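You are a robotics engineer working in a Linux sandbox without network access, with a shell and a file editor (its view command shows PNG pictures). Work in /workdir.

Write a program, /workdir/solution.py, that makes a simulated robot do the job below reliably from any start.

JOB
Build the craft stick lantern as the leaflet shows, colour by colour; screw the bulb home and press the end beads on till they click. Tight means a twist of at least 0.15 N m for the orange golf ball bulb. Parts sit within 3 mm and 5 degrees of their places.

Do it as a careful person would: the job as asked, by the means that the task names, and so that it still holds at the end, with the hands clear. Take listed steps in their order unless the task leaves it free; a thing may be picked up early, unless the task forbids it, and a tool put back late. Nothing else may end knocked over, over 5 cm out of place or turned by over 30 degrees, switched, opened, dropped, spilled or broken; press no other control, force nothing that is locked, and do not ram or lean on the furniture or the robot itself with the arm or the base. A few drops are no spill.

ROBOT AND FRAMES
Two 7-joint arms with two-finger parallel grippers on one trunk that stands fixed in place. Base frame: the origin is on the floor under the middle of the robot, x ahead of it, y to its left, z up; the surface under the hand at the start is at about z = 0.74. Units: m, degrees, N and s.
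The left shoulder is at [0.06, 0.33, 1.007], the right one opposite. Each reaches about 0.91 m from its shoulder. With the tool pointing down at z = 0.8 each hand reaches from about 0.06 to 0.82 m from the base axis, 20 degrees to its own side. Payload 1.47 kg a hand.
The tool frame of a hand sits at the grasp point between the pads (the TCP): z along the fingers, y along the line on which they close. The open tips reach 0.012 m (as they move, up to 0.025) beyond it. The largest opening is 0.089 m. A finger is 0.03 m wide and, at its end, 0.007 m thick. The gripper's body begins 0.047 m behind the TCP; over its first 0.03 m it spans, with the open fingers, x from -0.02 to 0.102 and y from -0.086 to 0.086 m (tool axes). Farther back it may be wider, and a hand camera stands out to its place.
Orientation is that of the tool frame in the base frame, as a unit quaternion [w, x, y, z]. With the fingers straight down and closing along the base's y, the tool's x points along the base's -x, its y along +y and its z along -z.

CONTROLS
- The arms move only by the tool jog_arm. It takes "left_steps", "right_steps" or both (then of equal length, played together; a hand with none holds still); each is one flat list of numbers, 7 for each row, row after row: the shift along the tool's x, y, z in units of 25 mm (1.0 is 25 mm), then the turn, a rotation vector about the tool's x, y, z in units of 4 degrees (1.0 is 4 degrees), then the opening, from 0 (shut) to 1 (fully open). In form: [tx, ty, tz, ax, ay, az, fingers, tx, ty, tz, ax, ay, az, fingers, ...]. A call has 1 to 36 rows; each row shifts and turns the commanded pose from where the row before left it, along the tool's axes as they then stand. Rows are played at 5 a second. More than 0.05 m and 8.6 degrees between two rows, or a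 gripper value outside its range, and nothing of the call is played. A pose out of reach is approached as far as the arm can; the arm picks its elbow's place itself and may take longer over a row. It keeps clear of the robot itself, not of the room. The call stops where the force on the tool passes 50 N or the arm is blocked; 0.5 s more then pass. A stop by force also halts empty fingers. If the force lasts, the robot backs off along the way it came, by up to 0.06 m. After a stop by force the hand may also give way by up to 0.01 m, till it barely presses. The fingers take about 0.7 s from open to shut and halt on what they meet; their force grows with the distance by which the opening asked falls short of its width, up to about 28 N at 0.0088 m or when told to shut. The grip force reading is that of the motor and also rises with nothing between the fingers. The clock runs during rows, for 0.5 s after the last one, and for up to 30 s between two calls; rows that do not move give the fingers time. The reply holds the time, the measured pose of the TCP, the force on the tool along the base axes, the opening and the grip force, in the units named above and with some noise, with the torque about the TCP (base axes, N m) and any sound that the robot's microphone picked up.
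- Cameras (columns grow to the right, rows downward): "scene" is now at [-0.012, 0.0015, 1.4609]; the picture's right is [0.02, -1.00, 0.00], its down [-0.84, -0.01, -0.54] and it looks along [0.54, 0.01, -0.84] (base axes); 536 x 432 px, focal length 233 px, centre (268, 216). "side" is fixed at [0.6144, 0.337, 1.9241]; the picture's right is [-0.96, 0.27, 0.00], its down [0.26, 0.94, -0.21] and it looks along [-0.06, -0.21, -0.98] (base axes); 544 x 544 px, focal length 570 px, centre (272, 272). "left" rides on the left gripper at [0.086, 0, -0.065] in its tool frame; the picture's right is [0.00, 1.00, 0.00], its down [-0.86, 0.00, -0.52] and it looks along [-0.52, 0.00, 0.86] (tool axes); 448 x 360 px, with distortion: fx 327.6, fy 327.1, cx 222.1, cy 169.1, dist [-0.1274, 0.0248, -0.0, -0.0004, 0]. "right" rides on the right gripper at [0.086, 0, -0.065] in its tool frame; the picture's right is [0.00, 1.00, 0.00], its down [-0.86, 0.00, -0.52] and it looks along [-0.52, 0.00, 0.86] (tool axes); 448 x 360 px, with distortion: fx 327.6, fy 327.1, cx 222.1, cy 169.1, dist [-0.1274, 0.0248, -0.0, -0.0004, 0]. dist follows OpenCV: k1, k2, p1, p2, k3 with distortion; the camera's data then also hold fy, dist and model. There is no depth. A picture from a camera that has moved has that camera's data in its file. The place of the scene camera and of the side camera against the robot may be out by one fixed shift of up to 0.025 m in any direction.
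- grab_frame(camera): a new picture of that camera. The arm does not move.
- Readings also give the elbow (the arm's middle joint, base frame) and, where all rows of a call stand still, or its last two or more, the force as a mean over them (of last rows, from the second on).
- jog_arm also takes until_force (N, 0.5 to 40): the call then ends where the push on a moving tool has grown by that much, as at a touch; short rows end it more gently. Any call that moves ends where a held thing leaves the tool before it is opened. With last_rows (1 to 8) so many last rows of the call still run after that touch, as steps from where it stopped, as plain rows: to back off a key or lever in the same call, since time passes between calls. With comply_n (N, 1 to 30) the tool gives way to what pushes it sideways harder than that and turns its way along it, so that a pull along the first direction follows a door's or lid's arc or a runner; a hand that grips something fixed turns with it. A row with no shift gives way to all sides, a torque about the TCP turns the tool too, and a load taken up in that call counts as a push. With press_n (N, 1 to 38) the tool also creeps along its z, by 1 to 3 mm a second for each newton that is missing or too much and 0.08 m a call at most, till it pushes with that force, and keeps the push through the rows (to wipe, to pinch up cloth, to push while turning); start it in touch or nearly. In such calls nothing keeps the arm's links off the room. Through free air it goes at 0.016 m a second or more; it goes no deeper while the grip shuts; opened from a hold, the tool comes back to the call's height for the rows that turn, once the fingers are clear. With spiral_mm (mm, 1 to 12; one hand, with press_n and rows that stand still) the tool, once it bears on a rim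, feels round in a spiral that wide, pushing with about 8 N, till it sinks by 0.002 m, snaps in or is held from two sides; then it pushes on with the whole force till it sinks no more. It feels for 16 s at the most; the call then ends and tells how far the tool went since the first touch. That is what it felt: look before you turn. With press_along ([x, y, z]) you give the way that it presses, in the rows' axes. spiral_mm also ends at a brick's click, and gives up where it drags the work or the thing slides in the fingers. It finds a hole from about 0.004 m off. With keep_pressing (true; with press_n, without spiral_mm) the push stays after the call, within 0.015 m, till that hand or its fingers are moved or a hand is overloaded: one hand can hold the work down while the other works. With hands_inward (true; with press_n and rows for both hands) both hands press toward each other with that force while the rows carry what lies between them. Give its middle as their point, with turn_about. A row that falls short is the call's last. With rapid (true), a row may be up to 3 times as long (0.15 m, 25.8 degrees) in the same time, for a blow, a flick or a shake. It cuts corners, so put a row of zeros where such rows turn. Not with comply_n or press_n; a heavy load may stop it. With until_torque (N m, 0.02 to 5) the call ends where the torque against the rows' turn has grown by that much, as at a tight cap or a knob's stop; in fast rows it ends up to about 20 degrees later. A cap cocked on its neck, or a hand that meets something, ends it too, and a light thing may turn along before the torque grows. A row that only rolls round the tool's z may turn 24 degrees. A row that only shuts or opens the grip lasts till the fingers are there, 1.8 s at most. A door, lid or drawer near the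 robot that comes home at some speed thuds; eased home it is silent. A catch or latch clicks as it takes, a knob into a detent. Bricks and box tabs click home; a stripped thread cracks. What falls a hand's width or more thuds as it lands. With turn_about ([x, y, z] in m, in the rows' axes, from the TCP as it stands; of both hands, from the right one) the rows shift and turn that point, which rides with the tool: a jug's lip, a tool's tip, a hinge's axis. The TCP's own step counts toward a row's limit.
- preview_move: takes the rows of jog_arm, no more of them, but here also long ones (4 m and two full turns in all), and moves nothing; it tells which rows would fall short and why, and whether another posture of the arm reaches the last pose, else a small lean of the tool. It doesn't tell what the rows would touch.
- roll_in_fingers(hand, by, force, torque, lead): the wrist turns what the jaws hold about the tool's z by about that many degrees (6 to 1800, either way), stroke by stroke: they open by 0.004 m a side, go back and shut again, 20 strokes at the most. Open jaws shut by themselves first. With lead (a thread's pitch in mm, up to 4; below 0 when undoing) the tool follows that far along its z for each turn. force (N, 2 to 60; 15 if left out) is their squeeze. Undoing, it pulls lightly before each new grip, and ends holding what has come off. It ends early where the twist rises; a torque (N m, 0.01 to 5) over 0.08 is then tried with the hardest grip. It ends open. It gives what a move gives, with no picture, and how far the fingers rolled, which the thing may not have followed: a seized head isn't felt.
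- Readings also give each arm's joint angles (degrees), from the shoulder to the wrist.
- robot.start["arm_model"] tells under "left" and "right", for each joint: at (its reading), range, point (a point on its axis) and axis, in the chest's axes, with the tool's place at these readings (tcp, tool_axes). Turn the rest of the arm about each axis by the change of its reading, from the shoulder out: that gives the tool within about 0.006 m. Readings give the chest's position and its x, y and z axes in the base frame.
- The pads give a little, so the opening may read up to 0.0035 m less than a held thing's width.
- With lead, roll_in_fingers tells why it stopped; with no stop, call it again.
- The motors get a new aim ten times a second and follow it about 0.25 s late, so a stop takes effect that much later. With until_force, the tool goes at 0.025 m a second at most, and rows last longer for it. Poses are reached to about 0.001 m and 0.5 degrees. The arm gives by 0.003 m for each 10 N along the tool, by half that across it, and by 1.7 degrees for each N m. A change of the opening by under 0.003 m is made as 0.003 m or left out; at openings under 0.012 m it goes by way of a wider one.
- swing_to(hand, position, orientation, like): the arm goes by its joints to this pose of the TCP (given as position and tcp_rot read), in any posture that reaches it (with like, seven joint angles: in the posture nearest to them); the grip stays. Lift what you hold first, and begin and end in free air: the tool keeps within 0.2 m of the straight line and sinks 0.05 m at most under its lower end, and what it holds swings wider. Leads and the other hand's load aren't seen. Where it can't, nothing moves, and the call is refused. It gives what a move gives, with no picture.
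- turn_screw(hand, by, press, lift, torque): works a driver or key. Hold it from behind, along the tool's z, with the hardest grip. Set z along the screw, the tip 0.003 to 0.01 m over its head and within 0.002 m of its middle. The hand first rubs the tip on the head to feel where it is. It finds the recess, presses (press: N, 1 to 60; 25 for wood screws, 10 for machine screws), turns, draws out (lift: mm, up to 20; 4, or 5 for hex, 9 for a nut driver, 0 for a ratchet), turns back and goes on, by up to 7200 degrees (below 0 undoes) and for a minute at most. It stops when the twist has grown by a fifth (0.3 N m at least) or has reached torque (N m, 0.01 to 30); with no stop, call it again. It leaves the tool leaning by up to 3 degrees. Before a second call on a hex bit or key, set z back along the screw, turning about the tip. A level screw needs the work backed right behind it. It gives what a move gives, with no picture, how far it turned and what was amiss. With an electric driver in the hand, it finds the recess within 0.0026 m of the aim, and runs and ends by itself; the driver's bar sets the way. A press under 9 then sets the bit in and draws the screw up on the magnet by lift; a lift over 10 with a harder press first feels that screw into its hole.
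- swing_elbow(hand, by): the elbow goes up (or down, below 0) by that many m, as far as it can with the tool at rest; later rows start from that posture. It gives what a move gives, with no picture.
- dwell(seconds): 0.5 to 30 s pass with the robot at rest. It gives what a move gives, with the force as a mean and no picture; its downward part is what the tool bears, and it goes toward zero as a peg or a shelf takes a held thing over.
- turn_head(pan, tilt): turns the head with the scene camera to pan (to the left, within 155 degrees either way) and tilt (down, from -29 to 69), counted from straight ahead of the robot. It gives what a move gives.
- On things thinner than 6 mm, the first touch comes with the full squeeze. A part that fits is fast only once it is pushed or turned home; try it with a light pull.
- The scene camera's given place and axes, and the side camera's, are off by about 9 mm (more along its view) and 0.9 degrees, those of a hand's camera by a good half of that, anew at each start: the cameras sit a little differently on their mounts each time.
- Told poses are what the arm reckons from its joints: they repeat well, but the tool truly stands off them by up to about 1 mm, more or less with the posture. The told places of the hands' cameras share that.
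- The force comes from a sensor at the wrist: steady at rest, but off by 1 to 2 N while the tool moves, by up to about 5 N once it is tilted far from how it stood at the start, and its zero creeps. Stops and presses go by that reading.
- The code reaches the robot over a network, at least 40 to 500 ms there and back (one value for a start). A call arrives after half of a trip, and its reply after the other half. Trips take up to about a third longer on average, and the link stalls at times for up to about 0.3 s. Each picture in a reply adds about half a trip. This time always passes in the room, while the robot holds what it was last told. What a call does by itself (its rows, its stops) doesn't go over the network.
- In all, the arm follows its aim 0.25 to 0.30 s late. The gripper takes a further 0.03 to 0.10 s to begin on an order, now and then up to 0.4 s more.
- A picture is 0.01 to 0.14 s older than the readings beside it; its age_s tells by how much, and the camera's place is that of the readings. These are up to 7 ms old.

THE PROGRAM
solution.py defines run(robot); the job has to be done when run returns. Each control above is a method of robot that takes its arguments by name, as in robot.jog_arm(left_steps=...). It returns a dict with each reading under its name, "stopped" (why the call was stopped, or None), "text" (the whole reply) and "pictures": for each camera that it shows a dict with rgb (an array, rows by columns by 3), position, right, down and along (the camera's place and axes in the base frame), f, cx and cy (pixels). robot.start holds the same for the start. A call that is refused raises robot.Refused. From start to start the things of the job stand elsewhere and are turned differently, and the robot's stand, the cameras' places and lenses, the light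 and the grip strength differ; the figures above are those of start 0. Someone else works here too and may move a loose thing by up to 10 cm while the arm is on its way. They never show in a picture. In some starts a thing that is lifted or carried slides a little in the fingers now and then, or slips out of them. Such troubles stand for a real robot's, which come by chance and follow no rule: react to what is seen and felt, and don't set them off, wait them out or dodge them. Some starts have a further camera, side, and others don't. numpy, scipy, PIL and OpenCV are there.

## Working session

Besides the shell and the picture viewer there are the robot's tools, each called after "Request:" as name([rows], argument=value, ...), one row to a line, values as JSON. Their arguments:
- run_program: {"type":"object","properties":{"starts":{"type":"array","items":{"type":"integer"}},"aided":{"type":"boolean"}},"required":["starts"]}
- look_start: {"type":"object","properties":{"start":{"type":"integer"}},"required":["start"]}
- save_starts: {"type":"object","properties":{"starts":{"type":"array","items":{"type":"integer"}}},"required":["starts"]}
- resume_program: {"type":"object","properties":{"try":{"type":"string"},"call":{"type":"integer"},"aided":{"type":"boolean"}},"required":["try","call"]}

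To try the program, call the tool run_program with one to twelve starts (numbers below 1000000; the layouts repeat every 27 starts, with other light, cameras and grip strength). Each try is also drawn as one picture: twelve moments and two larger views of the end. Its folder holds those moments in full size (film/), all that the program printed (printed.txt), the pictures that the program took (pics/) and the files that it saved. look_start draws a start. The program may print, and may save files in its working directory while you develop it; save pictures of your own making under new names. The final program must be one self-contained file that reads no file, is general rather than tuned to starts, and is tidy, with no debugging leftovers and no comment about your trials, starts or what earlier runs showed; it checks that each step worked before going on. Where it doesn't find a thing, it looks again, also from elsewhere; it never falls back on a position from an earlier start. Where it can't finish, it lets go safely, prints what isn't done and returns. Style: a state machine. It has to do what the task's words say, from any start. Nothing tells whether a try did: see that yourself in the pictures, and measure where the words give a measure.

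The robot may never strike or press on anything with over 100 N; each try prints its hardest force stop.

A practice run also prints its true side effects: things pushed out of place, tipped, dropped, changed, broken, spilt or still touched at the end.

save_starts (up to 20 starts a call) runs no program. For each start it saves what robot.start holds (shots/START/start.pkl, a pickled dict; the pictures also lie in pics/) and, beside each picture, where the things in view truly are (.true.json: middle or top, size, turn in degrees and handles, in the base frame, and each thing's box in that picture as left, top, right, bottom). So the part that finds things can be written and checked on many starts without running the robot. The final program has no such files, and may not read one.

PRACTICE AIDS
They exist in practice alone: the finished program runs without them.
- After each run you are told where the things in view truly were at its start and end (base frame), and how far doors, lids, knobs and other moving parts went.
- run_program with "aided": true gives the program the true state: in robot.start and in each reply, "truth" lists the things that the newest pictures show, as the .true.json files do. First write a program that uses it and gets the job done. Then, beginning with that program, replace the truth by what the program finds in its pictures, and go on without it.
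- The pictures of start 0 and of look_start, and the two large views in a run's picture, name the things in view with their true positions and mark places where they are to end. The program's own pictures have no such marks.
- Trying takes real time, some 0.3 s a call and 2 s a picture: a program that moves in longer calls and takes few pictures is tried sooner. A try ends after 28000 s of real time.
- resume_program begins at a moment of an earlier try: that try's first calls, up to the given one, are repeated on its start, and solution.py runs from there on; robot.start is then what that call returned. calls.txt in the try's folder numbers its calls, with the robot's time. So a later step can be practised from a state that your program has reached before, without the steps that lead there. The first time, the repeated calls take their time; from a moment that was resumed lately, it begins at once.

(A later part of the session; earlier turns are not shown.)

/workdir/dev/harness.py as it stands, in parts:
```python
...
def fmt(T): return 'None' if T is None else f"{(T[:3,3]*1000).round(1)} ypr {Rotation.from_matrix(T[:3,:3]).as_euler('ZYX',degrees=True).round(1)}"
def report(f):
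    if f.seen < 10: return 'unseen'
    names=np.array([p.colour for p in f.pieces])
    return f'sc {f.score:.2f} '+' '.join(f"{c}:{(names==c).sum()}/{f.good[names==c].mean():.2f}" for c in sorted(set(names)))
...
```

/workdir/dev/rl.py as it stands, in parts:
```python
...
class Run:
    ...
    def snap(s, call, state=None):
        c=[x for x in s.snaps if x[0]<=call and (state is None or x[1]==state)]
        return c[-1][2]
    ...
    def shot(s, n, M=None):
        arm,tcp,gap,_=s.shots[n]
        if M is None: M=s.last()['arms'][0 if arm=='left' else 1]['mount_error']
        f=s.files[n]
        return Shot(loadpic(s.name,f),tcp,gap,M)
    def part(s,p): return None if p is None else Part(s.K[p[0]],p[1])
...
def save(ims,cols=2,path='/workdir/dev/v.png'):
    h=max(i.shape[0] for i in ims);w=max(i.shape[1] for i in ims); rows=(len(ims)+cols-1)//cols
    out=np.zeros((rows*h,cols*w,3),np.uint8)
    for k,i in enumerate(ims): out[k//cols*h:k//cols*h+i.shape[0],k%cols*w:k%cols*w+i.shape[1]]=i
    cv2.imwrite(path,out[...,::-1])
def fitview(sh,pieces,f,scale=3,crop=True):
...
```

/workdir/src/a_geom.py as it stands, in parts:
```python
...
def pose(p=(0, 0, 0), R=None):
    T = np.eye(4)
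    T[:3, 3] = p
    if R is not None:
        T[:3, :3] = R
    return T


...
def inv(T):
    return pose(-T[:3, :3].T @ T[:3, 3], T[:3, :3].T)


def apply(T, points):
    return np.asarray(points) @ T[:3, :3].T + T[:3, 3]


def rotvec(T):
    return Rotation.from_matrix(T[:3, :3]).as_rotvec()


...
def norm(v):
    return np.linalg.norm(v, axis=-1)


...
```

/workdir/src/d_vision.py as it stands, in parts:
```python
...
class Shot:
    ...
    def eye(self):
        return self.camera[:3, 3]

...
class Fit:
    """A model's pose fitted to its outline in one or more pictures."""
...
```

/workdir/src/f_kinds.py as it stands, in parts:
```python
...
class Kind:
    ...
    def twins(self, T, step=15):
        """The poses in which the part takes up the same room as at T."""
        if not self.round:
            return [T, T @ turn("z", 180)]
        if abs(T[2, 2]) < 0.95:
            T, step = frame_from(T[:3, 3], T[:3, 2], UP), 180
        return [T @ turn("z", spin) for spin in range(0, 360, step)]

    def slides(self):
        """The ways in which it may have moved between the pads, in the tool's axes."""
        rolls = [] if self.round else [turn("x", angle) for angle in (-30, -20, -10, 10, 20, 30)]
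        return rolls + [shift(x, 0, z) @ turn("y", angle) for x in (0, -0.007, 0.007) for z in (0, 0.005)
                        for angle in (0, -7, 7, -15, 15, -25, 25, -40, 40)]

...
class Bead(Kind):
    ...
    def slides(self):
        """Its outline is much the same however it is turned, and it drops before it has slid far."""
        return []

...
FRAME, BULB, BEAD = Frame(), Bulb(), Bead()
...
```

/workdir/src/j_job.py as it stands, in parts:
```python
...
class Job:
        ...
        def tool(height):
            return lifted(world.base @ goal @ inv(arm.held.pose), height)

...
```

Request:
run_program(starts=[28,30,31,33,35,36,64,38,67])

```text
start 28: the program ran to its end; ended at 1541 s after 794 calls; force stops 0; side effects: none; picture: runs/026_start28/film.png
truly, at the start (base frame, m): lantern base middle [0.499, 0.003, 0.813], turned 136.0 degrees; green slat middle [0.592, 0.35, 0.756], turned -84.0 degrees; green slat middle [0.482, -0.245, 0.752], turned 130.0 degrees; yellow slat middle [0.506, 0.34, 0.756], turned -84.0 degrees; yellow slat middle [0.744, 0.287, 0.756], turned -83.0 degrees; red slat middle [0.642, -0.217, 0.756], turned -87.0 degrees; red slat middle [0.635, 0.355, 0.756], turned -84.0 degrees; green slat middle [0.555, -0.222, 0.756], turned -87.0 degrees; green slat middle [0.549, 0.345, 0.756], turned -84.0 degrees; yellow slat middle [0.627, 0.233, 0.756], turned 6.0 degrees; yellow slat middle [0.685, -0.215, 0.756], turned -87.0 degrees; red slat middle [0.678, 0.36, 0.756], turned -84.0 degrees; red slat middle [0.599, -0.219, 0.756], turned -87.0 degrees; handle frame middle [0.772, 0.049, 0.773], turned -96.0 degrees; orange golf ball bulb middle [0.636, -0.327, 0.785], turned 93.0 degrees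; blue end bead middle [0.734, -0.15, 0.757], turned 87.0 degrees
truly, at the end (base frame, m): lantern base middle [0.499, 0.003, 0.813], turned 136.0 degrees; green slat middle [0.457, -0.04, 0.821], turned 136.0 degrees; green slat middle [0.456, 0.045, 0.775], turned 46.0 degrees; yellow slat middle [0.542, -0.038, 0.836], turned 46.0 degrees; yellow slat middle [0.457, -0.04, 0.791], turned 137.0 degrees; red slat middle [0.54, 0.047, 0.851], turned -44.0 degrees; red slat middle [0.455, 0.045, 0.806], turned -134.0 degrees; green slat middle [0.541, -0.039, 0.775], turned 46.0 degrees; green slat middle [0.54, 0.046, 0.821], turned -44.0 degrees; yellow slat middle [0.54, 0.046, 0.791], turned -44.0 degrees; yellow slat middle [0.456, 0.045, 0.836], turned 46.0 degrees; red slat middle [0.542, -0.039, 0.806], turned 46.0 degrees; red slat middle [0.457, -0.04, 0.851], turned -44.0 degrees; handle frame middle [0.499, 0.004, 0.883], turned -134.0 degrees; orange golf ball bulb middle [0.499, 0.003, 0.833], turned 98.0 degrees; blue end bead middle [0.414, 0.002, 0.884], turned -17.0 degrees
The lantern is built.
calls 794 time 1540.9 built 18

start 30: the program ran to its end; ended at 1412 s after 865 calls; force stops 0; side effects: none; picture: runs/026_start30/film.png
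truly, at the start (base frame, m): lantern base middle [0.55, -0.041, 0.813], turned -176.0 degrees; green slat middle [0.6, 0.275, 0.756], turned -88.0 degrees; green slat middle [0.369, -0.323, 0.748], turned 47.0 degrees; yellow slat middle [0.491, 0.2, 0.752], turned -98.0 degrees; yellow slat middle [0.73, 0.279, 0.756], turned -88.0 degrees; red slat middle [0.642, -0.34, 0.756], turned -90.0 degrees; red slat middle [0.643, 0.276, 0.756], turned -88.0 degrees; green slat middle [0.508, -0.331, 0.756], turned 89.0 degrees; green slat middle [0.557, 0.273, 0.756], turned -88.0 degrees; yellow slat middle [0.626, 0.155, 0.756], turned 2.0 degrees; yellow slat middle [0.685, -0.34, 0.756], turned -90.0 degrees; red slat middle [0.686, 0.277, 0.756], turned -88.0 degrees; red slat middle [0.599, -0.34, 0.756], turned -90.0 degrees; handle frame middle [0.833, -0.026, 0.769], turned 172.0 degrees; orange golf ball bulb middle [0.63, -0.45, 0.785], turned 90.0 degrees; blue end bead middle [0.728, -0.285, 0.757], turned 90.0 degrees
truly, at the end (base frame, m): lantern base middle [0.544, -0.038, 0.813], turned -177.0 degrees; green slat middle [0.541, 0.021, 0.821], turned 3.0 degrees; green slat middle [0.604, -0.035, 0.775], turned 93.0 degrees; yellow slat middle [0.548, -0.099, 0.791], turned 3.0 degrees; yellow slat middle [0.485, -0.042, 0.836], turned 94.0 degrees; red slat middle [0.604, -0.035, 0.806], turned -87.0 degrees; red slat middle [0.542, 0.021, 0.851], turned 3.0 degrees; green slat middle [0.484, -0.042, 0.775], turned 93.0 degrees; green slat middle [0.547, -0.099, 0.821], turned -177.0 degrees; yellow slat middle [0.542, 0.021, 0.791], turned 3.0 degrees; yellow slat middle [0.605, -0.036, 0.836], turned 93.0 degrees; red slat middle [0.548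, -0.099, 0.851], turned -177.0 degrees; red slat middle [0.485, -0.042, 0.806], turned -87.0 degrees; handle frame middle [0.544, -0.038, 0.883], turned 93.0 degrees; orange golf ball bulb middle [0.544, -0.038, 0.833], turned 115.0 degrees; blue end bead middle [0.488, -0.102, 0.884], turned 19.0 degrees
[573] set_down handle frame
pick: the right hand did not get through: stopped in row 5 (right hand): the held thing left the tool; the commanded pose is now the measured one
The lantern is built.
calls 865 time 1412.0 built 18

start 31: the program ran to its end; ended at 1558 s after 921 calls; force stops 0; side effects: none; picture: runs/026_start31/film.png
truly, at the start (base frame, m): lantern base middle [0.481, 0.051, 0.813], turned 128.0 degrees; green slat middle [0.598, 0.355, 0.756], turned -90.0 degrees; green slat middle [0.502, -0.235, 0.756], turned -91.0 degrees; yellow slat middle [0.512, 0.355, 0.756], turned -90.0 degrees; yellow slat middle [0.728, 0.355, 0.756], turned -90.0 degrees; red slat middle [0.632, -0.237, 0.756], turned -91.0 degrees; red slat middle [0.641, 0.355, 0.756], turned -90.0 degrees; green slat middle [0.35, -0.225, 0.748], turned -88.0 degrees; green slat middle [0.555, 0.355, 0.756], turned -90.0 degrees; yellow slat middle [0.62, 0.235, 0.756], turned 0.0 degrees; yellow slat middle [0.675, -0.238, 0.756], turned -91.0 degrees; red slat middle [0.685, 0.355, 0.756], turned -90.0 degrees; red slat middle [0.588, -0.237, 0.756], turned -91.0 degrees; handle frame middle [0.777, 0.092, 0.769], turned -148.0 degrees; orange golf ball bulb middle [0.619, -0.347, 0.785], turned 89.0 degrees; blue end bead middle [0.749, -0.11, 0.749], turned -103.0 degrees
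truly, at the end (base frame, m): lantern base middle [0.481, 0.051, 0.813], turned 127.0 degrees; green slat middle [0.528, 0.087, 0.821], turned 128.0 degrees; green slat middle [0.517, 0.003, 0.775], turned 37.0 degrees; yellow slat middle [0.433, 0.014, 0.791], turned -53.0 degrees; yellow slat middle [0.444, 0.098, 0.836], turned -143.0 degrees; red slat middle [0.517, 0.003, 0.806], turned -143.0 degrees; red slat middle [0.528, 0.088, 0.851], turned -53.0 degrees; green slat middle [0.444, 0.099, 0.775], turned 37.0 degrees; green slat middle [0.433, 0.015, 0.821], turned -53.0 degrees; yellow slat middle [0.529, 0.087, 0.791], turned -53.0 degrees; yellow slat middle [0.517, 0.003, 0.836], turned 37.0 degrees; red slat middle [0.433, 0.015, 0.851], turned -53.0 degrees; red slat middle [0.445, 0.099, 0.806], turned 37.0 degrees; handle frame middle [0.481, 0.051, 0.883], turned -143.0 degrees; orange golf ball bulb middle [0.481, 0.051, 0.833], turned 103.0 degrees; blue end bead middle [0.469, -0.033, 0.884], turned -95.0 degrees
pick: the fingers meet something beside the yellow slat
[239] search yellow slat
pick: the yellow slat does not show in the fingers
[486] lay_aside yellow slat
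[490] search yellow slat
[818] clear_away bead
[824] lay_aside bead
[829] search bead
[858] set_down bead
The lantern is built.
calls 921 time 1558.3 built 18

start 33: the program ran to its end; ended at 1383 s after 812 calls; force stops 0; side effects: none; picture: runs/026_start33/film.png
truly, at the start (base frame, m): lantern base middle [0.509, 0.0, 0.813], turned -27.0 degrees; green slat middle [0.588, 0.349, 0.756], turned -92.0 degrees; green slat middle [0.525, -0.23, 0.756], turned -93.0 degrees; yellow slat middle [0.502, 0.353, 0.756], turned -92.0 degrees; yellow slat middle [0.717, 0.344, 0.756], turned -92.0 degrees; red slat middle [0.655, -0.237, 0.756], turned -93.0 degrees; red slat middle [0.631, 0.347, 0.756], turned -92.0 degrees; green slat middle [0.428, -0.256, 0.748], turned 62.0 degrees; green slat middle [0.545, 0.351, 0.756], turned -92.0 degrees; yellow slat middle [0.605, 0.228, 0.756], turned -2.0 degrees; yellow slat middle [0.698, -0.24, 0.756], turned -93.0 degrees; red slat middle [0.674, 0.346, 0.756], turned -92.0 degrees; red slat middle [0.612, -0.235, 0.756], turned -93.0 degrees; handle frame middle [0.846, 0.057, 0.769], turned 142.0 degrees; orange golf ball bulb middle [0.637, -0.346, 0.785], turned 87.0 degrees; blue end bead middle [0.758, -0.168, 0.757], turned -44.0 degrees
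truly, at the end (base frame, m): lantern base middle [0.505, 0.002, 0.813], turned -28.0 degrees; green slat middle [0.532, 0.055, 0.821], turned -27.0 degrees; green slat middle [0.452, 0.029, 0.775], turned 62.0 degrees; yellow slat middle [0.477, -0.051, 0.791], turned -27.0 degrees; yellow slat middle [0.452, 0.03, 0.836], turned 63.0 degrees; red slat middle [0.532, 0.055, 0.851], turned -28.0 degrees; red slat middle [0.558, -0.026, 0.806], turned -118.0 degrees; green slat middle [0.558, -0.026, 0.775], turned 62.0 degrees; green slat middle [0.477, -0.051, 0.821], turned -27.0 degrees; yellow slat middle [0.532, 0.054, 0.791], turned -28.0 degrees; yellow slat middle [0.558, -0.026, 0.836], turned 62.0 degrees; red slat middle [0.452, 0.029, 0.806], turned 63.0 degrees; red slat middle [0.477, -0.052, 0.851], turned -27.0 degrees; handle frame middle [0.504, 0.001, 0.883], turned 63.0 degrees; orange golf ball bulb middle [0.505, 0.002, 0.833], turned 27.0 degrees; blue end bead middle [0.479, 0.083, 0.884], turned -41.0 degrees
[449] search yellow slat
The lantern is built.
calls 812 time 1382.6 built 18

start 35: the program ran to its end; ended at 1545 s after 886 calls; force stops 0; side effects: none; picture: runs/026_start35/film.png
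truly, at the start (base frame, m): lantern base middle [0.558, -0.074, 0.813], turned -81.0 degrees; green slat middle [0.586, 0.229, 0.756], turned -84.0 degrees; green slat middle [0.475, -0.367, 0.752], turned -76.0 degrees; yellow slat middle [0.516, 0.176, 0.756], turned -83.0 degrees; yellow slat middle [0.753, 0.1, 0.752], turned -79.0 degrees; red slat middle [0.642, -0.34, 0.756], turned -90.0 degrees; red slat middle [0.629, 0.234, 0.756], turned -84.0 degrees; green slat middle [0.555, -0.34, 0.756], turned -90.0 degrees; green slat middle [0.543, 0.224, 0.756], turned -84.0 degrees; yellow slat middle [0.621, 0.112, 0.756], turned 6.0 degrees; yellow slat middle [0.685, -0.34, 0.756], turned -90.0 degrees; red slat middle [0.672, 0.238, 0.756], turned -84.0 degrees; red slat middle [0.599, -0.34, 0.756], turned -90.0 degrees; handle frame middle [0.75, -0.074, 0.773], turned -92.0 degrees; orange golf ball bulb middle [0.63, -0.45, 0.785], turned 90.0 degrees; blue end bead middle [0.728, -0.285, 0.757], turned 90.0 degrees
truly, at the end (base frame, m): lantern base middle [0.558, -0.075, 0.813], turned -84.0 degrees; green slat middle [0.551, -0.015, 0.821], turned 6.0 degrees; green slat middle [0.617, -0.068, 0.775], turned -84.0 degrees; yellow slat middle [0.498, -0.081, 0.836], turned -84.0 degrees; yellow slat middle [0.618, -0.068, 0.836], turned -84.0 degrees; red slat middle [0.499, -0.082, 0.806], turned -84.0 degrees; red slat middle [0.565, -0.134, 0.851], turned 6.0 degrees; green slat middle [0.498, -0.081, 0.775], turned -84.0 degrees; green slat middle [0.565, -0.135, 0.821], turned 6.0 degrees; yellow slat middle [0.551, -0.015, 0.791], turned 6.0 degrees; yellow slat middle [0.564, -0.135, 0.791], turned -174.0 degrees; red slat middle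 [0.551, -0.015, 0.851], turned -174.0 degrees; red slat middle [0.618, -0.068, 0.806], turned 97.0 degrees; handle frame middle [0.558, -0.074, 0.883], turned -84.0 degrees; orange golf ball bulb middle [0.558, -0.075, 0.833], turned 105.0 degrees; blue end bead middle [0.624, -0.127, 0.884], turned -171.0 degrees
[377] clear_away green slat
[382] lay_aside green slat
[387] search green slat
[782] clear_away bead
[786] lay_aside bead
[790] search bead
[816] set_down bead
The lantern is built.
calls 886 time 1545.2 built 18

start 36: the program ran to its end; ended at 1784 s after 987 calls; force stops 0; side effects: none; picture: runs/026_start36/film.png
truly, at the start (base frame, m): lantern base middle [0.546, 0.082, 0.813], turned 26.0 degrees; green slat middle [0.648, 0.374, 0.756], turned -87.0 degrees; green slat middle [0.463, -0.152, 0.748], turned -75.0 degrees; yellow slat middle [0.562, 0.37, 0.756], turned -87.0 degrees; yellow slat middle [0.777, 0.381, 0.756], turned -87.0 degrees; red slat middle [0.692, -0.19, 0.756], turned -90.0 degrees; red slat middle [0.691, 0.377, 0.756], turned -87.0 degrees; green slat middle [0.605, -0.19, 0.756], turned -90.0 degrees; green slat middle [0.605, 0.372, 0.756], turned -87.0 degrees; yellow slat middle [0.676, 0.256, 0.756], turned 3.0 degrees; yellow slat middle [0.735, -0.19, 0.756], turned -90.0 degrees; red slat middle [0.734, 0.379, 0.756], turned -87.0 degrees; red slat middle [0.648, -0.19, 0.756], turned -90.0 degrees; handle frame middle [0.866, 0.161, 0.769], turned 142.0 degrees; orange golf ball bulb middle [0.626, -0.319, 0.767], turned 18.0 degrees; blue end bead middle [0.834, -0.108, 0.749], turned -13.0 degrees
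truly, at the end (base frame, m): lantern base middle [0.546, 0.082, 0.813], turned 26.0 degrees; green slat middle [0.519, 0.136, 0.821], turned 26.0 degrees; green slat middle [0.492, 0.055, 0.775], turned 116.0 degrees; yellow slat middle [0.519, 0.135, 0.791], turned 26.0 degrees; yellow slat middle [0.6, 0.108, 0.836], turned 116.0 degrees; red slat middle [0.6, 0.108, 0.806], turned 116.0 degrees; red slat middle [0.519, 0.135, 0.851], turned -154.0 degrees; green slat middle [0.6, 0.109, 0.775], turned -63.0 degrees; green slat middle [0.572, 0.028, 0.821], turned 26.0 degrees; yellow slat middle [0.493, 0.055, 0.836], turned 116.0 degrees; yellow slat middle [0.572, 0.028, 0.791], turned -154.0 degrees; red slat middle [0.573, 0.028, 0.851], turned -154.0 degrees; red slat middle [0.492, 0.055, 0.806], turned -64.0 degrees; handle frame middle [0.546, 0.082, 0.883], turned 116.0 degrees; orange golf ball bulb middle [0.546, 0.082, 0.833], turned 73.0 degrees; blue end bead middle [0.573, 0.162, 0.884], turned -110.0 degrees
check: the yellow slat is not in its place
inspect: the pictures of the yellow slat do not agree
[513] hand_over yellow slat
[566] search yellow slat
[698] set_down handle frame
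[930] set_down bead
The lantern is built.
calls 987 time 1783.7 built 18

start 64: the program ran to its end; ended at 1262 s after 857 calls; force stops 0; side effects: none; picture: runs/026_start64/film.png
truly, at the start (base frame, m): lantern base middle [0.534, 0.007, 0.813], turned 13.0 degrees; green slat middle [0.599, 0.345, 0.756], turned -96.0 degrees; green slat middle [0.352, -0.258, 0.748], turned 11.0 degrees; yellow slat middle [0.513, 0.354, 0.756], turned -96.0 degrees; yellow slat middle [0.728, 0.332, 0.756], turned -96.0 degrees; red slat middle [0.642, -0.24, 0.756], turned -90.0 degrees; red slat middle [0.557, 0.199, 0.752], turned 28.0 degrees; green slat middle [0.555, -0.24, 0.756], turned -90.0 degrees; green slat middle [0.556, 0.35, 0.756], turned -96.0 degrees; yellow slat middle [0.742, 0.199, 0.752], turned 154.0 degrees; yellow slat middle [0.685, -0.24, 0.756], turned -90.0 degrees; red slat middle [0.685, 0.336, 0.756], turned -96.0 degrees; red slat middle [0.598, -0.24, 0.756], turned -90.0 degrees; handle frame middle [0.765, 0.04, 0.773], turned 68.0 degrees; orange golf ball bulb middle [0.63, -0.35, 0.785], turned 90.0 degrees; blue end bead middle [0.728, -0.185, 0.757], turned 90.0 degrees
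truly, at the end (base frame, m): lantern base middle [0.534, 0.006, 0.813], turned 12.0 degrees; green slat middle [0.476, -0.006, 0.821], turned -77.0 degrees; green slat middle [0.522, 0.065, 0.775], turned -168.0 degrees; yellow slat middle [0.593, 0.019, 0.791], turned -78.0 degrees; yellow slat middle [0.547, -0.052, 0.836], turned 12.0 degrees; red slat middle [0.521, 0.065, 0.806], turned 12.0 degrees; red slat middle [0.476, -0.006, 0.851], turned -78.0 degrees; green slat middle [0.593, 0.019, 0.821], turned 102.0 degrees; green slat middle [0.547, -0.052, 0.775], turned 13.0 degrees; yellow slat middle [0.475, -0.007, 0.791], turned 102.0 degrees; yellow slat middle [0.521, 0.065, 0.836], turned 12.0 degrees; red slat middle [0.593, 0.02, 0.851], turned -78.0 degrees; red slat middle [0.547, -0.052, 0.806], turned 12.0 degrees; handle frame middle [0.535, 0.006, 0.883], turned 12.0 degrees; orange golf ball bulb middle [0.534, 0.006, 0.833], turned 87.0 degrees; blue end bead middle [0.463, 0.052, 0.884], turned 147.0 degrees
pick: the green slat is not where it was
pick: the yellow slat is not in the fingers
The lantern is built.
calls 857 time 1261.7 built 18

start 38: the program ran to its end; ended at 1565 s after 803 calls; force stops 0; side effects: none; picture: runs/026_start38/film.png
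truly, at the start (base frame, m): lantern base middle [0.573, -0.007, 0.813], turned -105.0 degrees; green slat middle [0.586, 0.286, 0.756], turned -86.0 degrees; green slat middle [0.486, -0.24, 0.752], turned -60.0 degrees; yellow slat middle [0.494, 0.31, 0.756], turned 99.0 degrees; yellow slat middle [0.73, 0.294, 0.756], turned 99.0 degrees; red slat middle [0.642, -0.29, 0.756], turned -90.0 degrees; red slat middle [0.629, 0.289, 0.756], turned -86.0 degrees; green slat middle [0.555, -0.29, 0.756], turned -90.0 degrees; green slat middle [0.543, 0.283, 0.756], turned -86.0 degrees; yellow slat middle [0.755, 0.157, 0.752], turned -12.0 degrees; yellow slat middle [0.685, -0.29, 0.756], turned -90.0 degrees; red slat middle [0.672, 0.292, 0.756], turned -86.0 degrees; red slat middle [0.599, -0.29, 0.756], turned -90.0 degrees; handle frame middle [0.818, 0.028, 0.769], turned 96.0 degrees; orange golf ball bulb middle [0.604, -0.473, 0.759], turned -83.0 degrees; blue end bead middle [0.723, -0.206, 0.757], turned -94.0 degrees
truly, at the end (base frame, m): lantern base middle [0.573, -0.007, 0.813], turned -105.0 degrees; green slat middle [0.589, 0.051, 0.821], turned 165.0 degrees; green slat middle [0.515, 0.009, 0.775], turned -105.0 degrees; yellow slat middle [0.589, 0.051, 0.791], turned -15.0 degrees; yellow slat middle [0.558, -0.065, 0.791], turned -15.0 degrees; red slat middle [0.589, 0.051, 0.851], turned 165.0 degrees; red slat middle [0.632, -0.023, 0.806], turned -105.0 degrees; green slat middle [0.632, -0.023, 0.775], turned -105.0 degrees; green slat middle [0.557, -0.065, 0.821], turned 165.0 degrees; yellow slat middle [0.632, -0.023, 0.836], turned -105.0 degrees; yellow slat middle [0.516, 0.009, 0.836], turned 74.0 degrees; red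 slat middle [0.515, 0.008, 0.806], turned 75.0 degrees; red slat middle [0.557, -0.065, 0.851], turned -15.0 degrees; handle frame middle [0.573, -0.008, 0.883], turned 75.0 degrees; orange golf ball bulb middle [0.573, -0.007, 0.833], turned 18.0 degrees; blue end bead middle [0.647, 0.035, 0.884], turned 69.0 degrees
mount: the left hand did not get through: stopped in row 7 (left hand): the held thing left the tool; the commanded pose is now the measured one
The lantern is built.
calls 803 time 1564.7 built 18

start 67: the program ran to its end; ended at 563 s after 292 calls; force stops 0; side effects: none; picture: runs/026_start67/film.png
truly, at the start (base frame, m): lantern base middle [0.498, 0.098, 0.813], turned 27.0 degrees; green slat middle [0.602, 0.463, 0.756], turned -87.0 degrees; green slat middle [0.504, -0.189, 0.756], turned 76.0 degrees; yellow slat middle [0.516, 0.458, 0.756], turned -87.0 degrees; yellow slat middle [0.747, 0.419, 0.756], turned 106.0 degrees; red slat middle [0.642, -0.14, 0.756], turned -90.0 degrees; red slat middle [0.645, 0.465, 0.756], turned -87.0 degrees; green slat middle [0.555, -0.14, 0.756], turned -90.0 degrees; green slat middle [0.559, 0.46, 0.756], turned -87.0 degrees; yellow slat middle [0.495, 0.308, 0.748], turned -31.0 degrees; yellow slat middle [0.685, -0.14, 0.756], turned -90.0 degrees; red slat middle [0.688, 0.468, 0.756], turned -87.0 degrees; red slat middle [0.598, -0.14, 0.756], turned -90.0 degrees; handle frame middle [0.787, 0.198, 0.769], turned -67.0 degrees; orange golf ball bulb middle [0.582, -0.272, 0.767], turned 55.0 degrees; blue end bead middle [0.728, -0.085, 0.757], turned 90.0 degrees
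truly, at the end (base frame, m): lantern base middle [0.498, 0.098, 0.813], turned 27.0 degrees; green slat middle [0.602, 0.463, 0.756], turned -87.0 degrees; green slat middle [0.504, -0.189, 0.756], turned 76.0 degrees; yellow slat middle [0.516, 0.458, 0.756], turned -87.0 degrees; yellow slat middle [0.747, 0.419, 0.756], turned 106.0 degrees; red slat middle [0.642, -0.14, 0.756], turned -90.0 degrees; red slat middle [0.645, 0.465, 0.756], turned -87.0 degrees; green slat middle [0.555, -0.14, 0.756], turned -90.0 degrees; green slat middle [0.559, 0.46, 0.756], turned -87.0 degrees; yellow slat middle [0.495, 0.308, 0.748], turned -31.0 degrees; yellow slat middle [0.685, -0.14, 0.756], turned -90.0 degrees; red slat middle [0.688, 0.468, 0.756], turned -87.0 degrees; red slat middle [0.598, -0.14, 0.756], turned -90.0 degrees; handle frame middle [0.787, 0.198, 0.769], turned -67.0 degrees; orange golf ball bulb middle [0.492, 0.087, 0.836], turned 165.0 degrees; blue end bead middle [0.728, -0.085, 0.757], turned 90.0 degrees
check: the bulb is not in its place
No bulb is to be found.
[291] search bulb
Not done: 1 x bulb.
Not done: 2 x green slat.
Not done: 2 x yellow slat.
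Not done: 2 x red slat.
Not done: 2 x green slat.
Not done: 2 x yellow slat.
Not done: 2 x red slat.
Not done: 1 x handle frame.
Not done: 4 x bead.
calls 292 time 563.2 built 0
```

```bash
cd /workdir && grep -n "^==\|^!!" runs/026_start67/trace.txt | head -30; cat dev/tr.sh; dev/tr.sh 026_start67 55 110 210
```

```text
1:== survey bulb call 0 t 0 tries 0
68:== choose bulb call 63 t 113.5 tries 0
69:== inspect bulb call 63 t 113.5 tries 0
80:== pick bulb call 72 t 158.3 tries 0
96:== route bulb call 85 t 181.1 tries 0
98:== mount bulb call 85 t 181.1 tries 0
121:== check bulb call 101 t 219.1 tries 0
142:!! check the bulb is not in its place
143:== recover bulb call 115 t 240.7 tries 1
145:== choose bulb call 116 t 242.3 tries 1
146:== search bulb call 116 t 242.3 tries 1
322:== stop bulb call 291 t 558.6 tries 1
#!/bin/bash
# tr.sh run fromcall tocall
awk -v a=$2 -v b=$3 '/^[0-9]+ /{n=$1} n>=a && n<=b' /workdir/runs/$1/trace.txt | grep -v 'grab_' | sed -E 's/ J\[[^]]*\]//; s/jog_a //' | cut -c1-${4:-210}
55 left_=1 t=102.5 l p[0.5777, 0.4669, 0.9418] z[ 0.  0. -1.] F[-0.1, -0.1, 0.4] T[0.03, -0.01, 0.0] g 0.0888
57 swing  t=106.2 l p[0.5823, 0.3972, 0.9419] z[ 0.  0. -1.] F[-0.1, -0.1, 0.0] T[0.02, -0.01, -0.01] g 0.0888
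58 swing  t=108.9 l p[0.5784, 0.3289, 0.942] z[ 0.  0. -1.] F[-0.3, -0.4, -0.4] T[0.07, -0.04, 0.01] g 0.0888
59 left_=1 t=110.0 l p[0.5785, 0.329, 0.9418] z[ 0.  0. -1.] F[-0.2, -0.3, -0.2] T[0.05, -0.03, 0.0] g 0.0888
61 swing  t=112.4 l p[0.5933, 0.3819, 0.9721] z[ 0.18 -0.19 -0.97] F[-0.6, 0.7, -0.2] T[-0.09, -0.08, 0.0] g 0.0888
62 left_=1 t=113.5 l p[0.5934, 0.3817, 0.9722] z[ 0.18 -0.19 -0.97] F[-0.6, 0.7, -0.3] T[-0.11, -0.09, 0.0] g 0.0888
  pickplan [0.787 0.198 0.76 ] 0.2 left True [ 0.15  0.01 -0.99]
  pickplan [0.787 0.198 0.76 ] 0.2 left True [ 0.15  0.01 -0.99]
  base [497.9  98.  740. ] ypr [116.5   0.   -0. ] ['[ 2.6 -1.9 -3. ] ypr [0.6 0.1 0.7]', '[-5.8  5.3 -8.3] ypr [ 0. -0. -0.]'] [('bul', 0.2)] 18
== choose bulb call 63 t 113.5 tries 0
== inspect bulb call 63 t 113.5 tries 0
64 swing  t=146.2 l p[0.5544, -0.2517, 0.8864] z[ 0.26 -0.45 -0.86] F[-0.9, 0.9, -0.2] T[-0.12, -0.11, 0.02] g 0.0888
65 left_=1 t=147.4 l p[0.5548, -0.2514, 0.8867] z[ 0.26 -0.45 -0.86] F[-0.4, 0.8, -0.5] T[-0.13, -0.07, -0.01] g 0.0888
67 swing  t=151.7 l p[0.5762, -0.2181, 0.8775] z[ 0.2  -0.48 -0.86] F[-0.8, 0.6, -0.7] T[-0.12, -0.13, 0.03] g 0.0888
68 left_=1 t=152.7 l p[0.5759, -0.2183, 0.8773] z[ 0.2  -0.47 -0.86] F[-0.5, 0.6, -0.6] T[-0.11, -0.07, 0.01] g 0.0888
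70 swing  t=157.3 l p[0.5001, -0.2863, 0.8712] z[ 0.58 -0.22 -0.79] F[-1.0, 0.9, 0.1] T[-0.09, -0.11, -0.05] g 0.0888
71 left_=1 t=158.3 l p[0.4999, -0.2865, 0.8712] z[ 0.57 -0.22 -0.79] F[-1.0, 0.5, 0.6] T[-0.04, -0.06, -0.01] g 0.0888
  part [ 603.  -243.5  759.3] ypr [-120.3   77.     4. ] axis [-0.55 -0.8   0.23]
== pick bulb call 72 t 158.3 tries 0
  pickplan [ 0.575 -0.285  0.771] 3.0 right True [ 0.34  0.5  -0.8 ]
73 swing  t=164.2 l p[0.4396, 0.3506, 1.3001] z[ 0.42  0.   -0.91] F[-0.1, -0.1, 0.1] T[0.03, 0.02, 0.0] g 0.0888
74 swing  t=167.8 r p[0.5701, -0.2916, 0.8333] z[ 0.34  0.5  -0.8 ] F[0.2, 0.4, 0.1] T[-0.09, 0.03, -0.04] g 0.0888
75 right=1 t=169.3 r p[0.5691, -0.2922, 0.8337] z[ 0.34  0.5  -0.8 ] F[0.0, 0.1, -0.1] T[-0.03, 0.0, -0.03] g 0.0568
76 right=1 t=170.3 r p[0.5691, -0.2922, 0.8337] z[ 0.34  0.5  -0.8 ] F[0.2, -0.1, 0.0] T[-0.01, 0.03, -0.01] g 0.0568
78 right=1 t=172.2 r p[0.5698, -0.2922, 0.8208] z[ 0.34  0.5  -0.8 ] F[-0.3, 0.2, -0.1] T[-0.04, -0.03, -0.06] g 0.0568
79 right=8 until=4 t=174.6 r p[0.5699, -0.2925, 0.7828] z[ 0.34  0.5  -0.8 ] F[0.1, 0.2, 0.1] T[-0.05, 0.03, -0.03] g 0.0568
80 right=1 t=175.7 r p[0.5697, -0.2924, 0.7829] z[ 0.34  0.5  -0.8 ] F[0.0, 0.3, -0.3] T[-0.05, 0.0, -0.04] g 0.0568
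82 right=1 t=178.2 r p[0.5698, -0.2924, 0.783] z[ 0.34  0.5  -0.8 ] F[-0.1, 0.0, 0.1] T[-0.03, 0.0, -0.04] g 0.0448
83 right=5 t=180.1 r p[0.5691, -0.2925, 0.8326] z[ 0.34  0.5  -0.8 ] F[0.0, 0.1, -0.6] T[-0.02, -0.01, -0.04] g 0.0448
84 right=1 t=181.1 r p[0.5692, -0.2925, 0.8324] z[ 0.34  0.5  -0.8 ] F[0.2, -0.1, -0.2] T[-0.01, 0.04, -0.01] g 0.0448
  held [-5.7 -0.5 65.5] ypr [   0.2   -7.  -179.3] world [ 594.6 -256.4  783.6] ypr [-124.5   44.2    0.7] rel [-360.2   71.8   43.6] ypr [118.9  44.2   0.7]
== route bulb call 85 t 181.1 tries 0
  choice 0.0 [496.2  96.2 868.2] ypr [ 56.8  -7.  179.2]
== mount bulb call 85 t 181.1 tries 0
86 right=36 t=191.6 r p[0.5224, 0.0404, 0.9116] z[-0.01  0.2  -0.98] F[0.0, 0.1, -0.1] T[-0.03, 0.0, 0.0] g 0.0448
87 right=7 t=193.8 r p[0.4956, 0.0959, 0.9105] z[ 0.08  0.1  -0.99] F[-0.4, 0.2, -0.1] T[-0.03, -0.05, -0.01] g 0.0448
88 right=1 t=194.9 r p[0.4957, 0.0958, 0.9106] z[ 0.08  0.1  -0.99] F[0.0, 0.0, -0.1] T[0.0, 0.0, -0.01] g 0.0448
  held [-6.8 -0.3 65.3] ypr [   0.2   -9.  -179.7] world [497.1  96.6 845. ] ypr [56.7  1.8 -0.6] rel [ -0.9   1.2 105. ] ypr [-59.9   1.9  -0.6]
  base [497.8  98.2 740.4] ypr [116.6   0.   -0. ] sc 0.54 brown:180/0.99 china:64/0.98 hole:34/0.88 post:237/0.98 white:60/0.78
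90 right=1 t=197.0 r p[0.4954, 0.0957, 0.8998] z[ 0.09  0.12 -0.99] F[-0.1, 0.1, -0.1] T[-0.02, -0.01, -0.01] g 0.0448
91 right=1 t=198.1 r p[0.4958, 0.0945, 0.8995] z[ 0.09  0.12 -0.99] F[0.2, -0.1, -0.2] T[0.02, 0.02, 0.0] g 0.0448
  held [-7.5 -0.4 65.4] ypr [   0.2   -9.7 -179.7] world [497.3  96.6 833.7] ypr [56.7  1.  -0.1] rel [-1.2  1.2 93.3] ypr [-59.9   1.   -0.1]
  base [497.9  98.  740.5] ypr [116.6   0.   -0. ] sc 0.53 brown:362/0.99 china:128/0.91 hole:66/0.79 post:491/0.98 white:118/0.78
93 right=3 t=200.7 r p[0.4959, 0.0944, 0.8905] z[ 0.1   0.13 -0.99] F[-0.2, 0.0, -0.1] T[0.0, -0.03, -0.01] g 0.0448
94 right=10 until=10 t=203.9 r p[0.498, 0.0971, 0.8813] z[ 0.11  0.15 -0.98] F[0.0, -0.4, 0.0] T[-0.01, 0.0, 0.0] g 0.0448 STOP stopped in row 10 (right hand): the force on the tool changed by as much as was as
95 right=1 t=204.9 r p[0.4979, 0.0972, 0.8813] z[ 0.11  0.15 -0.98] F[0.0, -0.4, -0.1] T[0.05, 0.0, -0.01] g 0.0448
  held [-9.4 -0.9 65.5] ypr [   0.2  -11.8 -178.9] world [499.   99.6 815.1] ypr [56.7  1.4  0.7] rel [ 0.9 -1.7 74.7] ypr [-59.9   1.4   0.7]
97 right=3 press=5 spira=3 t=214.3 r p[0.4994, 0.0946, 0.8604] z[ 0.09  0.11 -0.99] F[0.0, 0.4, -0.1] T[-0.05, 0.01, -0.01] g 0.0448 STOP stopped in row 3 (right hand): it sank and bears again, or is held from 
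98 right=1 t=215.3 r p[0.5006, 0.094, 0.8615] z[ 0.09  0.11 -0.99] F[-0.1, 0.1, -0.1] T[-0.02, -0.01, -0.01] g 0.0448
  held [-8.9 -0.8 65.7] ypr [   0.1  -11.8 -179.1] world [501.2  94.4 795.2] ypr [56.7  3.5  0. ] rel [-4.7 -1.3 54.7] ypr [-59.8   3.5   0. ]
100 right=1 t=217.2 r p[0.5006, 0.094, 0.8614] z[ 0.09  0.11 -0.99] F[-0.1, -0.1, 0.1] T[0.02, 0.01, 0.0] g 0.0529
101 right=5 t=219.1 r p[0.4997, 0.0945, 0.9112] z[ 0.09  0.11 -0.99] F[-0.2, 0.1, -0.4] T[-0.02, -0.03, -0.02] g 0.0529
== check bulb call 101 t 219.1 tries 0
102 right=1 t=220.2 r p[0.4998, 0.0944, 0.9108] z[ 0.09  0.11 -0.99] F[0.0, -0.2, -0.4] T[0.03, 0.0, -0.01] g 0.0529
  base [497.9  98.  740.5] ypr [116.5   0.   -0. ] sc 0.53 brown:231/0.94 china:60/0.95 post:304/0.95 white:40/0.60
  seat False
104 right=1 t=222.3 r p[0.4998, 0.0944, 0.9108] z[ 0.09  0.11 -0.99] F[0.0, 0.3, -0.6] T[-0.04, -0.01, -0.02] g 0.07
105 swing  t=224.7 r p[0.5549, 0.0463, 0.9485] z[-0.06  0.27 -0.96] F[-0.5, -0.1, 0.1] T[-0.01, -0.06, -0.02] g 0.07
106 right=1 t=225.7 r p[0.5547, 0.0461, 0.9487] z[-0.06  0.27 -0.96] F[0.0, 0.4, 0.1] T[-0.07, 0.0, 0.0] g 0.07
  base [497.9  97.9 740.4] ypr [116.5   0.   -0. ] sc 0.47 brown:419/0.92 china:104/0.97 hole:5/0.00 post:537/0.94 rim:87/0.80 white:84/0.64
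  seat False
108 swing  t=229.4 r p[0.4008, 0.1117, 0.9655] z[ 0.57  0.21 -0.79] F[0.1, 0.1, -0.1] T[-0.04, 0.03, -0.05] g 0.07
109 right=2 t=230.8 r p[0.4013, 0.1111, 0.9356] z[ 0.57  0.21 -0.79] F[-0.2, 0.4, 0.1] T[-0.08, 0.0, -0.07] g 0.07
110 right=1 t=231.9 r p[0.4014, 0.1111, 0.9358] z[ 0.57  0.21 -0.79] F[-0.1, 0.2, -0.1] T[-0.06, 0.0, -0.06] g 0.07
```

View /workdir/runs/026_start67/film.png

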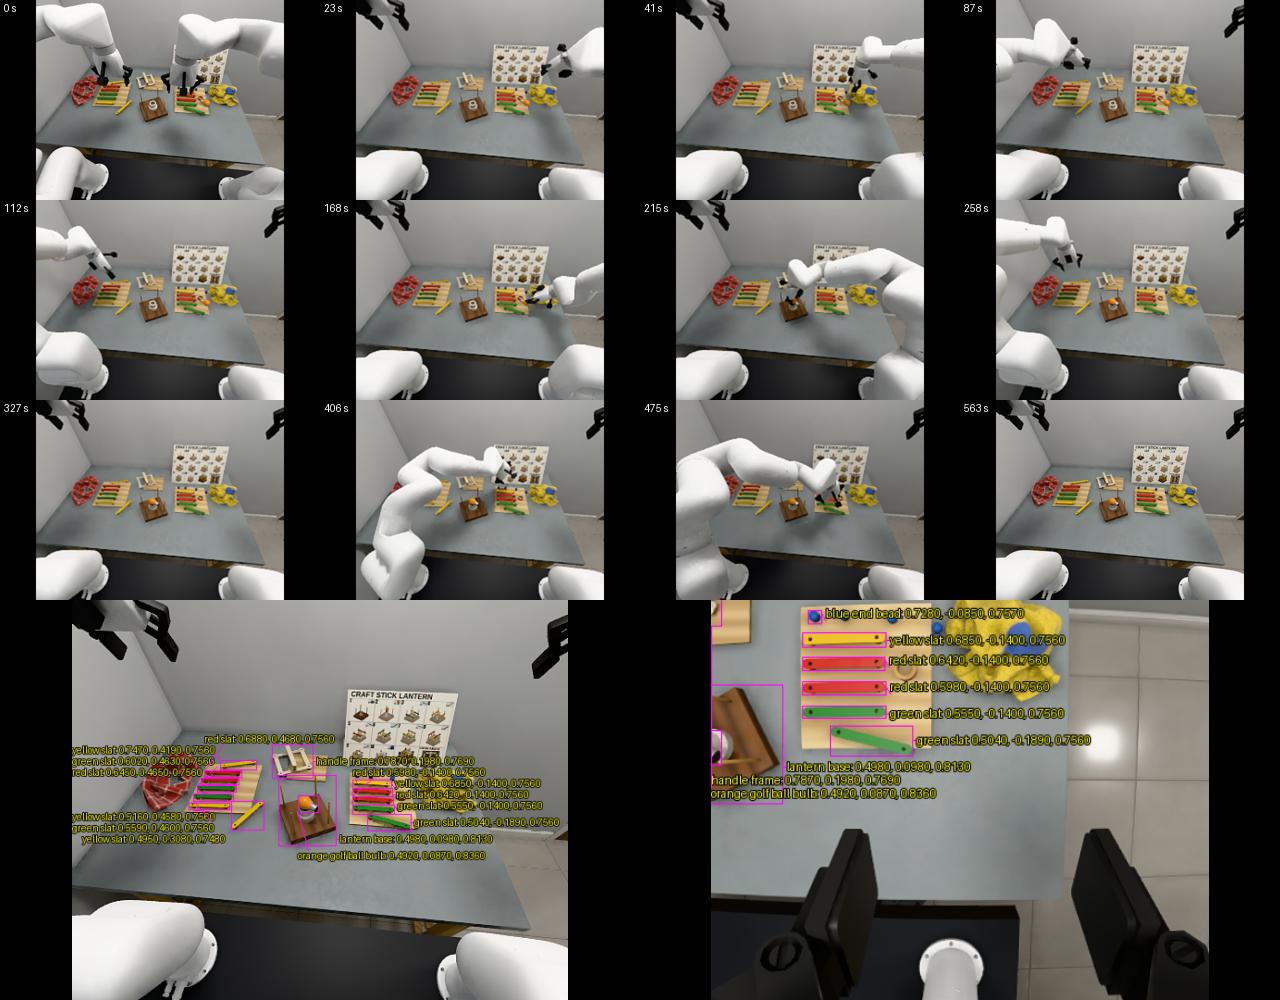

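```bash
cd /workdir/dev && cat wv2.py; cat > t88.py <<'E'
from rl import *
r=Run('026_start67')
ims=[]
for n in (66,69,72,77,81,85,92,96,99,103,107,111):
    sh=r.shot(n); im=sh.rgb.astype(np.uint8).copy(); cv2.putText(im,str(n),(5,20),0,0.7,(255,255,0),2); ims.append(im)
save(ims,4)
E
python t88.py
```

```text
from rl import *
ims=[]
for spec in sys.argv[1:]:
    name,calls=spec.split(':'); r=Run(name)
    for c in map(int,calls.split(',')):
        n=[x for x in sorted(r.shots) if x<=c][-1]
        nxt=[s for s in r.snaps if s[0]>=n]; d=(nxt[0] if nxt else r.snaps[-1])[2]
        parts=[r.part(p) for p in d['parts']]
        sh=r.shot(n); im=overlay(sh,[(p.kind.model,p.pose) for p in parts],1); cv2.putText(im,name[-2:]+' '+str(n),(4,18),0,0.6,(255,255,255),2); ims.append(im)
save(ims,4)
```

View /workdir/dev/v.png

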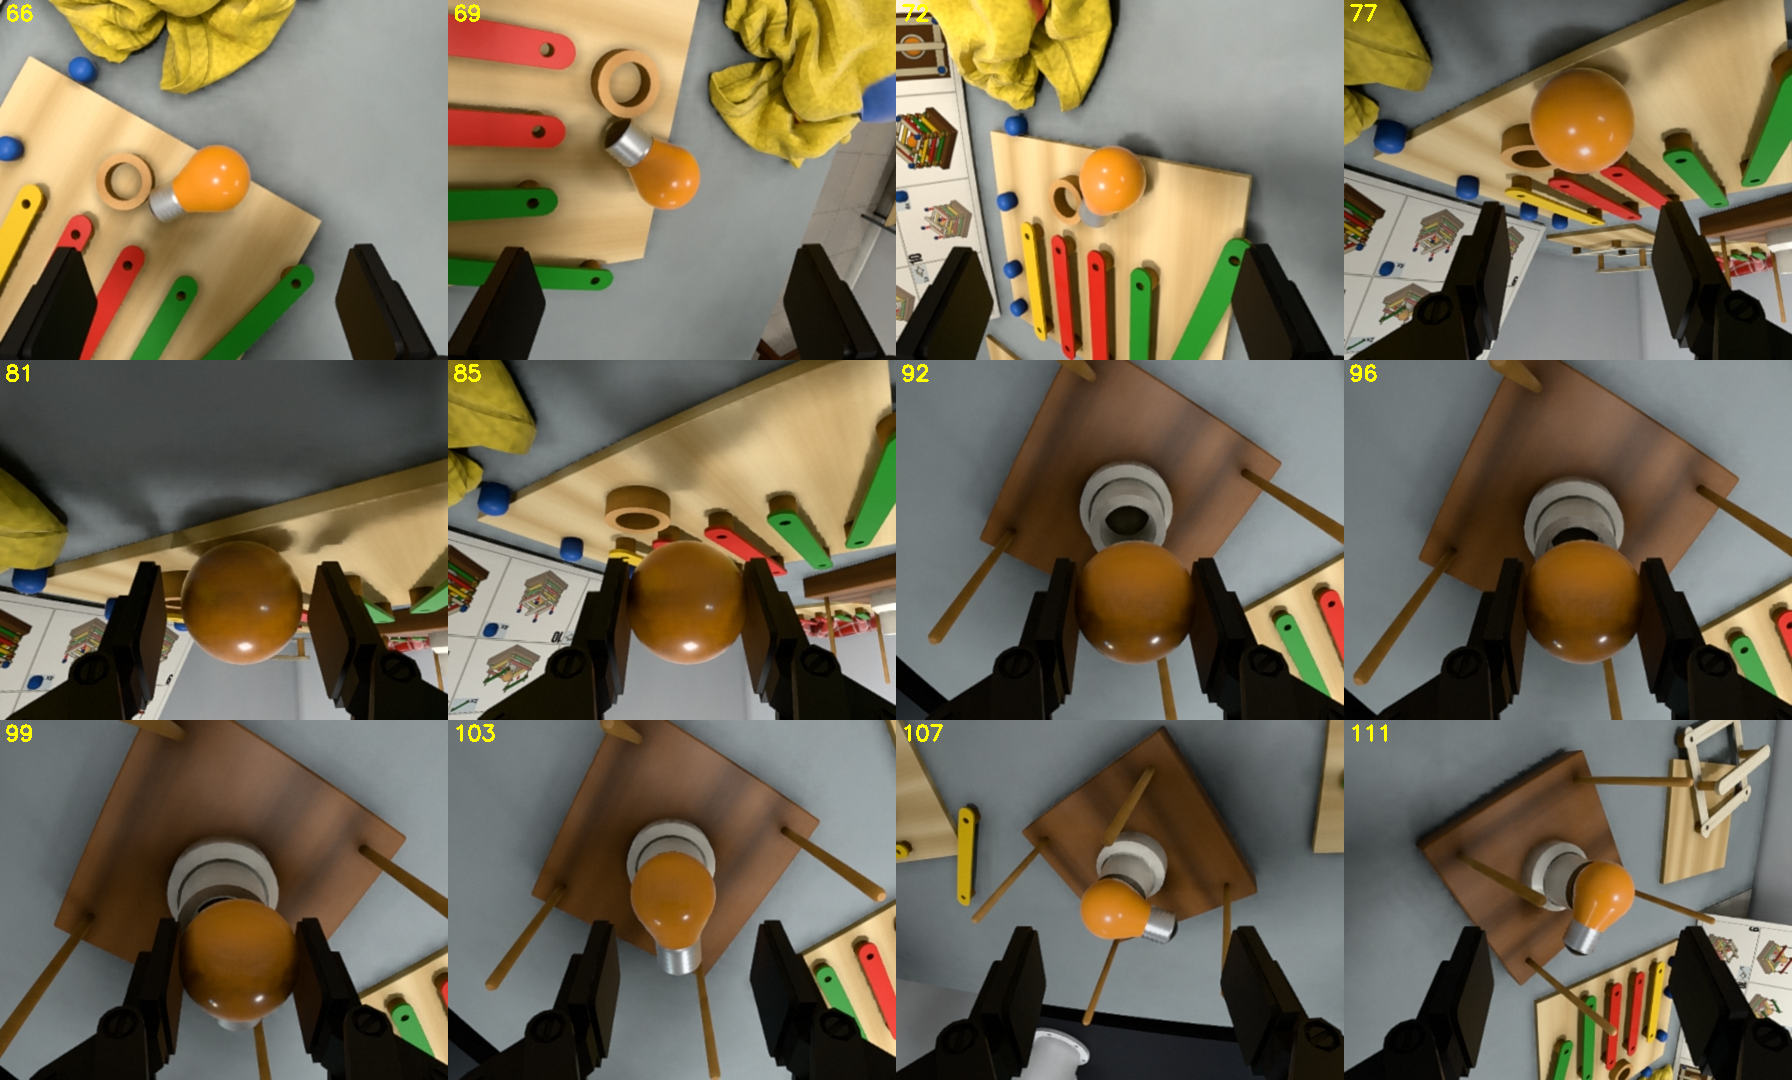

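```bash
cd /workdir/dev && cat t71.py; cat > t89.py <<'E'
from rl import *
r=Run('026_start67'); sh=r.shot(85)
d=r.snap(72,'pick'); P=r.part(d['part']); 
tool82=r.shot(81).tool
held=inv(tool82)@P.pose
print(fmt(held))
kind=BULB; T0=min(kind.twins(held if False else P.pose,3),key=lambda T:abs((inv(tool82)@T)[1,0])+((inv(tool82)@T)[0,0]<0)); held=inv(tool82)@T0; print(fmt(held))
pads=pose(apply(held,kind.anchor))
res=[]
for k,slide in enumerate([np.eye(4)]+kind.slides()):
    f=Fit([sh],kind.model,sh.tool@pads@slide@inv(pads)@held,kind.slack_in_hand)
    res.append(((f.score-0.1)*f.seen/(1+np.degrees(norm(rotvec(slide)))/200),k,f))
for e,k,f in [res[0]]+sorted(res,key=lambda x:-x[0])[:5]: print(k,round(e,1),round(f.support,2),round(f.score,2),f.seen,report(f),fmt(inv(sh.tool)@f.pose))
save([fitview(sh,kind.model,res[0][2],3),fitview(sh,kind.model,max(res,key=lambda x:x[0])[2],3)])
E
python t89.py
```

```text
# all in-hand looks: (run, call, kind, pose before, pose after)
from rl import *
import re,os
def parse(s):
    m=re.match(r'\s*held \[([^\]]*)\] ypr \[([^\]]*)\]',s)
    p=np.array(m[1].split(),float)/1000; a=np.array(m[2].split(),float)
    return pose(p,Rotation.from_euler('ZYX',a,degrees=True).as_matrix())
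def looks(name):
    out=[];prev=None;n=0;kind=None;state=None
    for l in open(f'/workdir/runs/{name}/trace.txt'):
        if l.startswith('=='):
            w=l.split(); state=w[1]; kind=' '.join(w[2:w.index('call')])
            if state in('pick','clear_away','hand_over'): prev=None
        elif l[0].isdigit(): n=int(l.split()[0])
        elif l.startswith('  held'):
            T=parse(l); out.append((name,n,kind,state,prev,T)); prev=T
    return out
if __name__=='__main__':
  for d in sorted(glob.glob('/workdir/runs/02[1-5]_start*')):
    name=os.path.basename(d)
    if not os.path.exists(d+'/trace.txt'): continue
    for name,n,kind,state,A,B in looks(name):
        if A is not None and state!='hand_over':
            dd,a=apart(A,B)
            if a>9 or dd>0.006: print(name,n,kind,state,round(dd*1000,1),round(a,1))
[-32.9   0.1  54.5] ypr [  -1.02  -39.82 -179.26]
[-32.9   0.1  54.5] ypr [  0.2  -39.83 179.96]
0 12.4 0.71 0.24 87 orange:87/0.71/-0.03 [-33.3  -0.   55.2] ypr [  0.2  -40.24 179.85]
27 15.4 0.64 0.26 115 metal:27/0.41/-0.00 orange:88/0.72/+0.02 [-5.6 -0.3 65.5] ypr [   0.13   -6.91 -179.44]
25 14.8 0.72 0.28 92 metal:5/1.00/+0.02 orange:87/0.70/+0.16 [-17.1   0.1  63.2] ypr [   0.15  -19.75 -179.76]
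21 13.9 0.7 0.26 88 orange:88/0.70/+0.22 [-31.2   0.1  55.5] ypr [   0.17  -37.63 -179.95]
23 13.6 0.7 0.27 87 orange:87/0.70/+0.20 [-25.4   0.2  59.5] ypr [   0.16  -29.74 -179.93]
36 13.3 0.62 0.24 116 metal:27/0.33/-0.33 orange:89/0.71/+0.04 [-6.9 -0.  67.8] ypr [   0.14   -6.78 -179.75]
```

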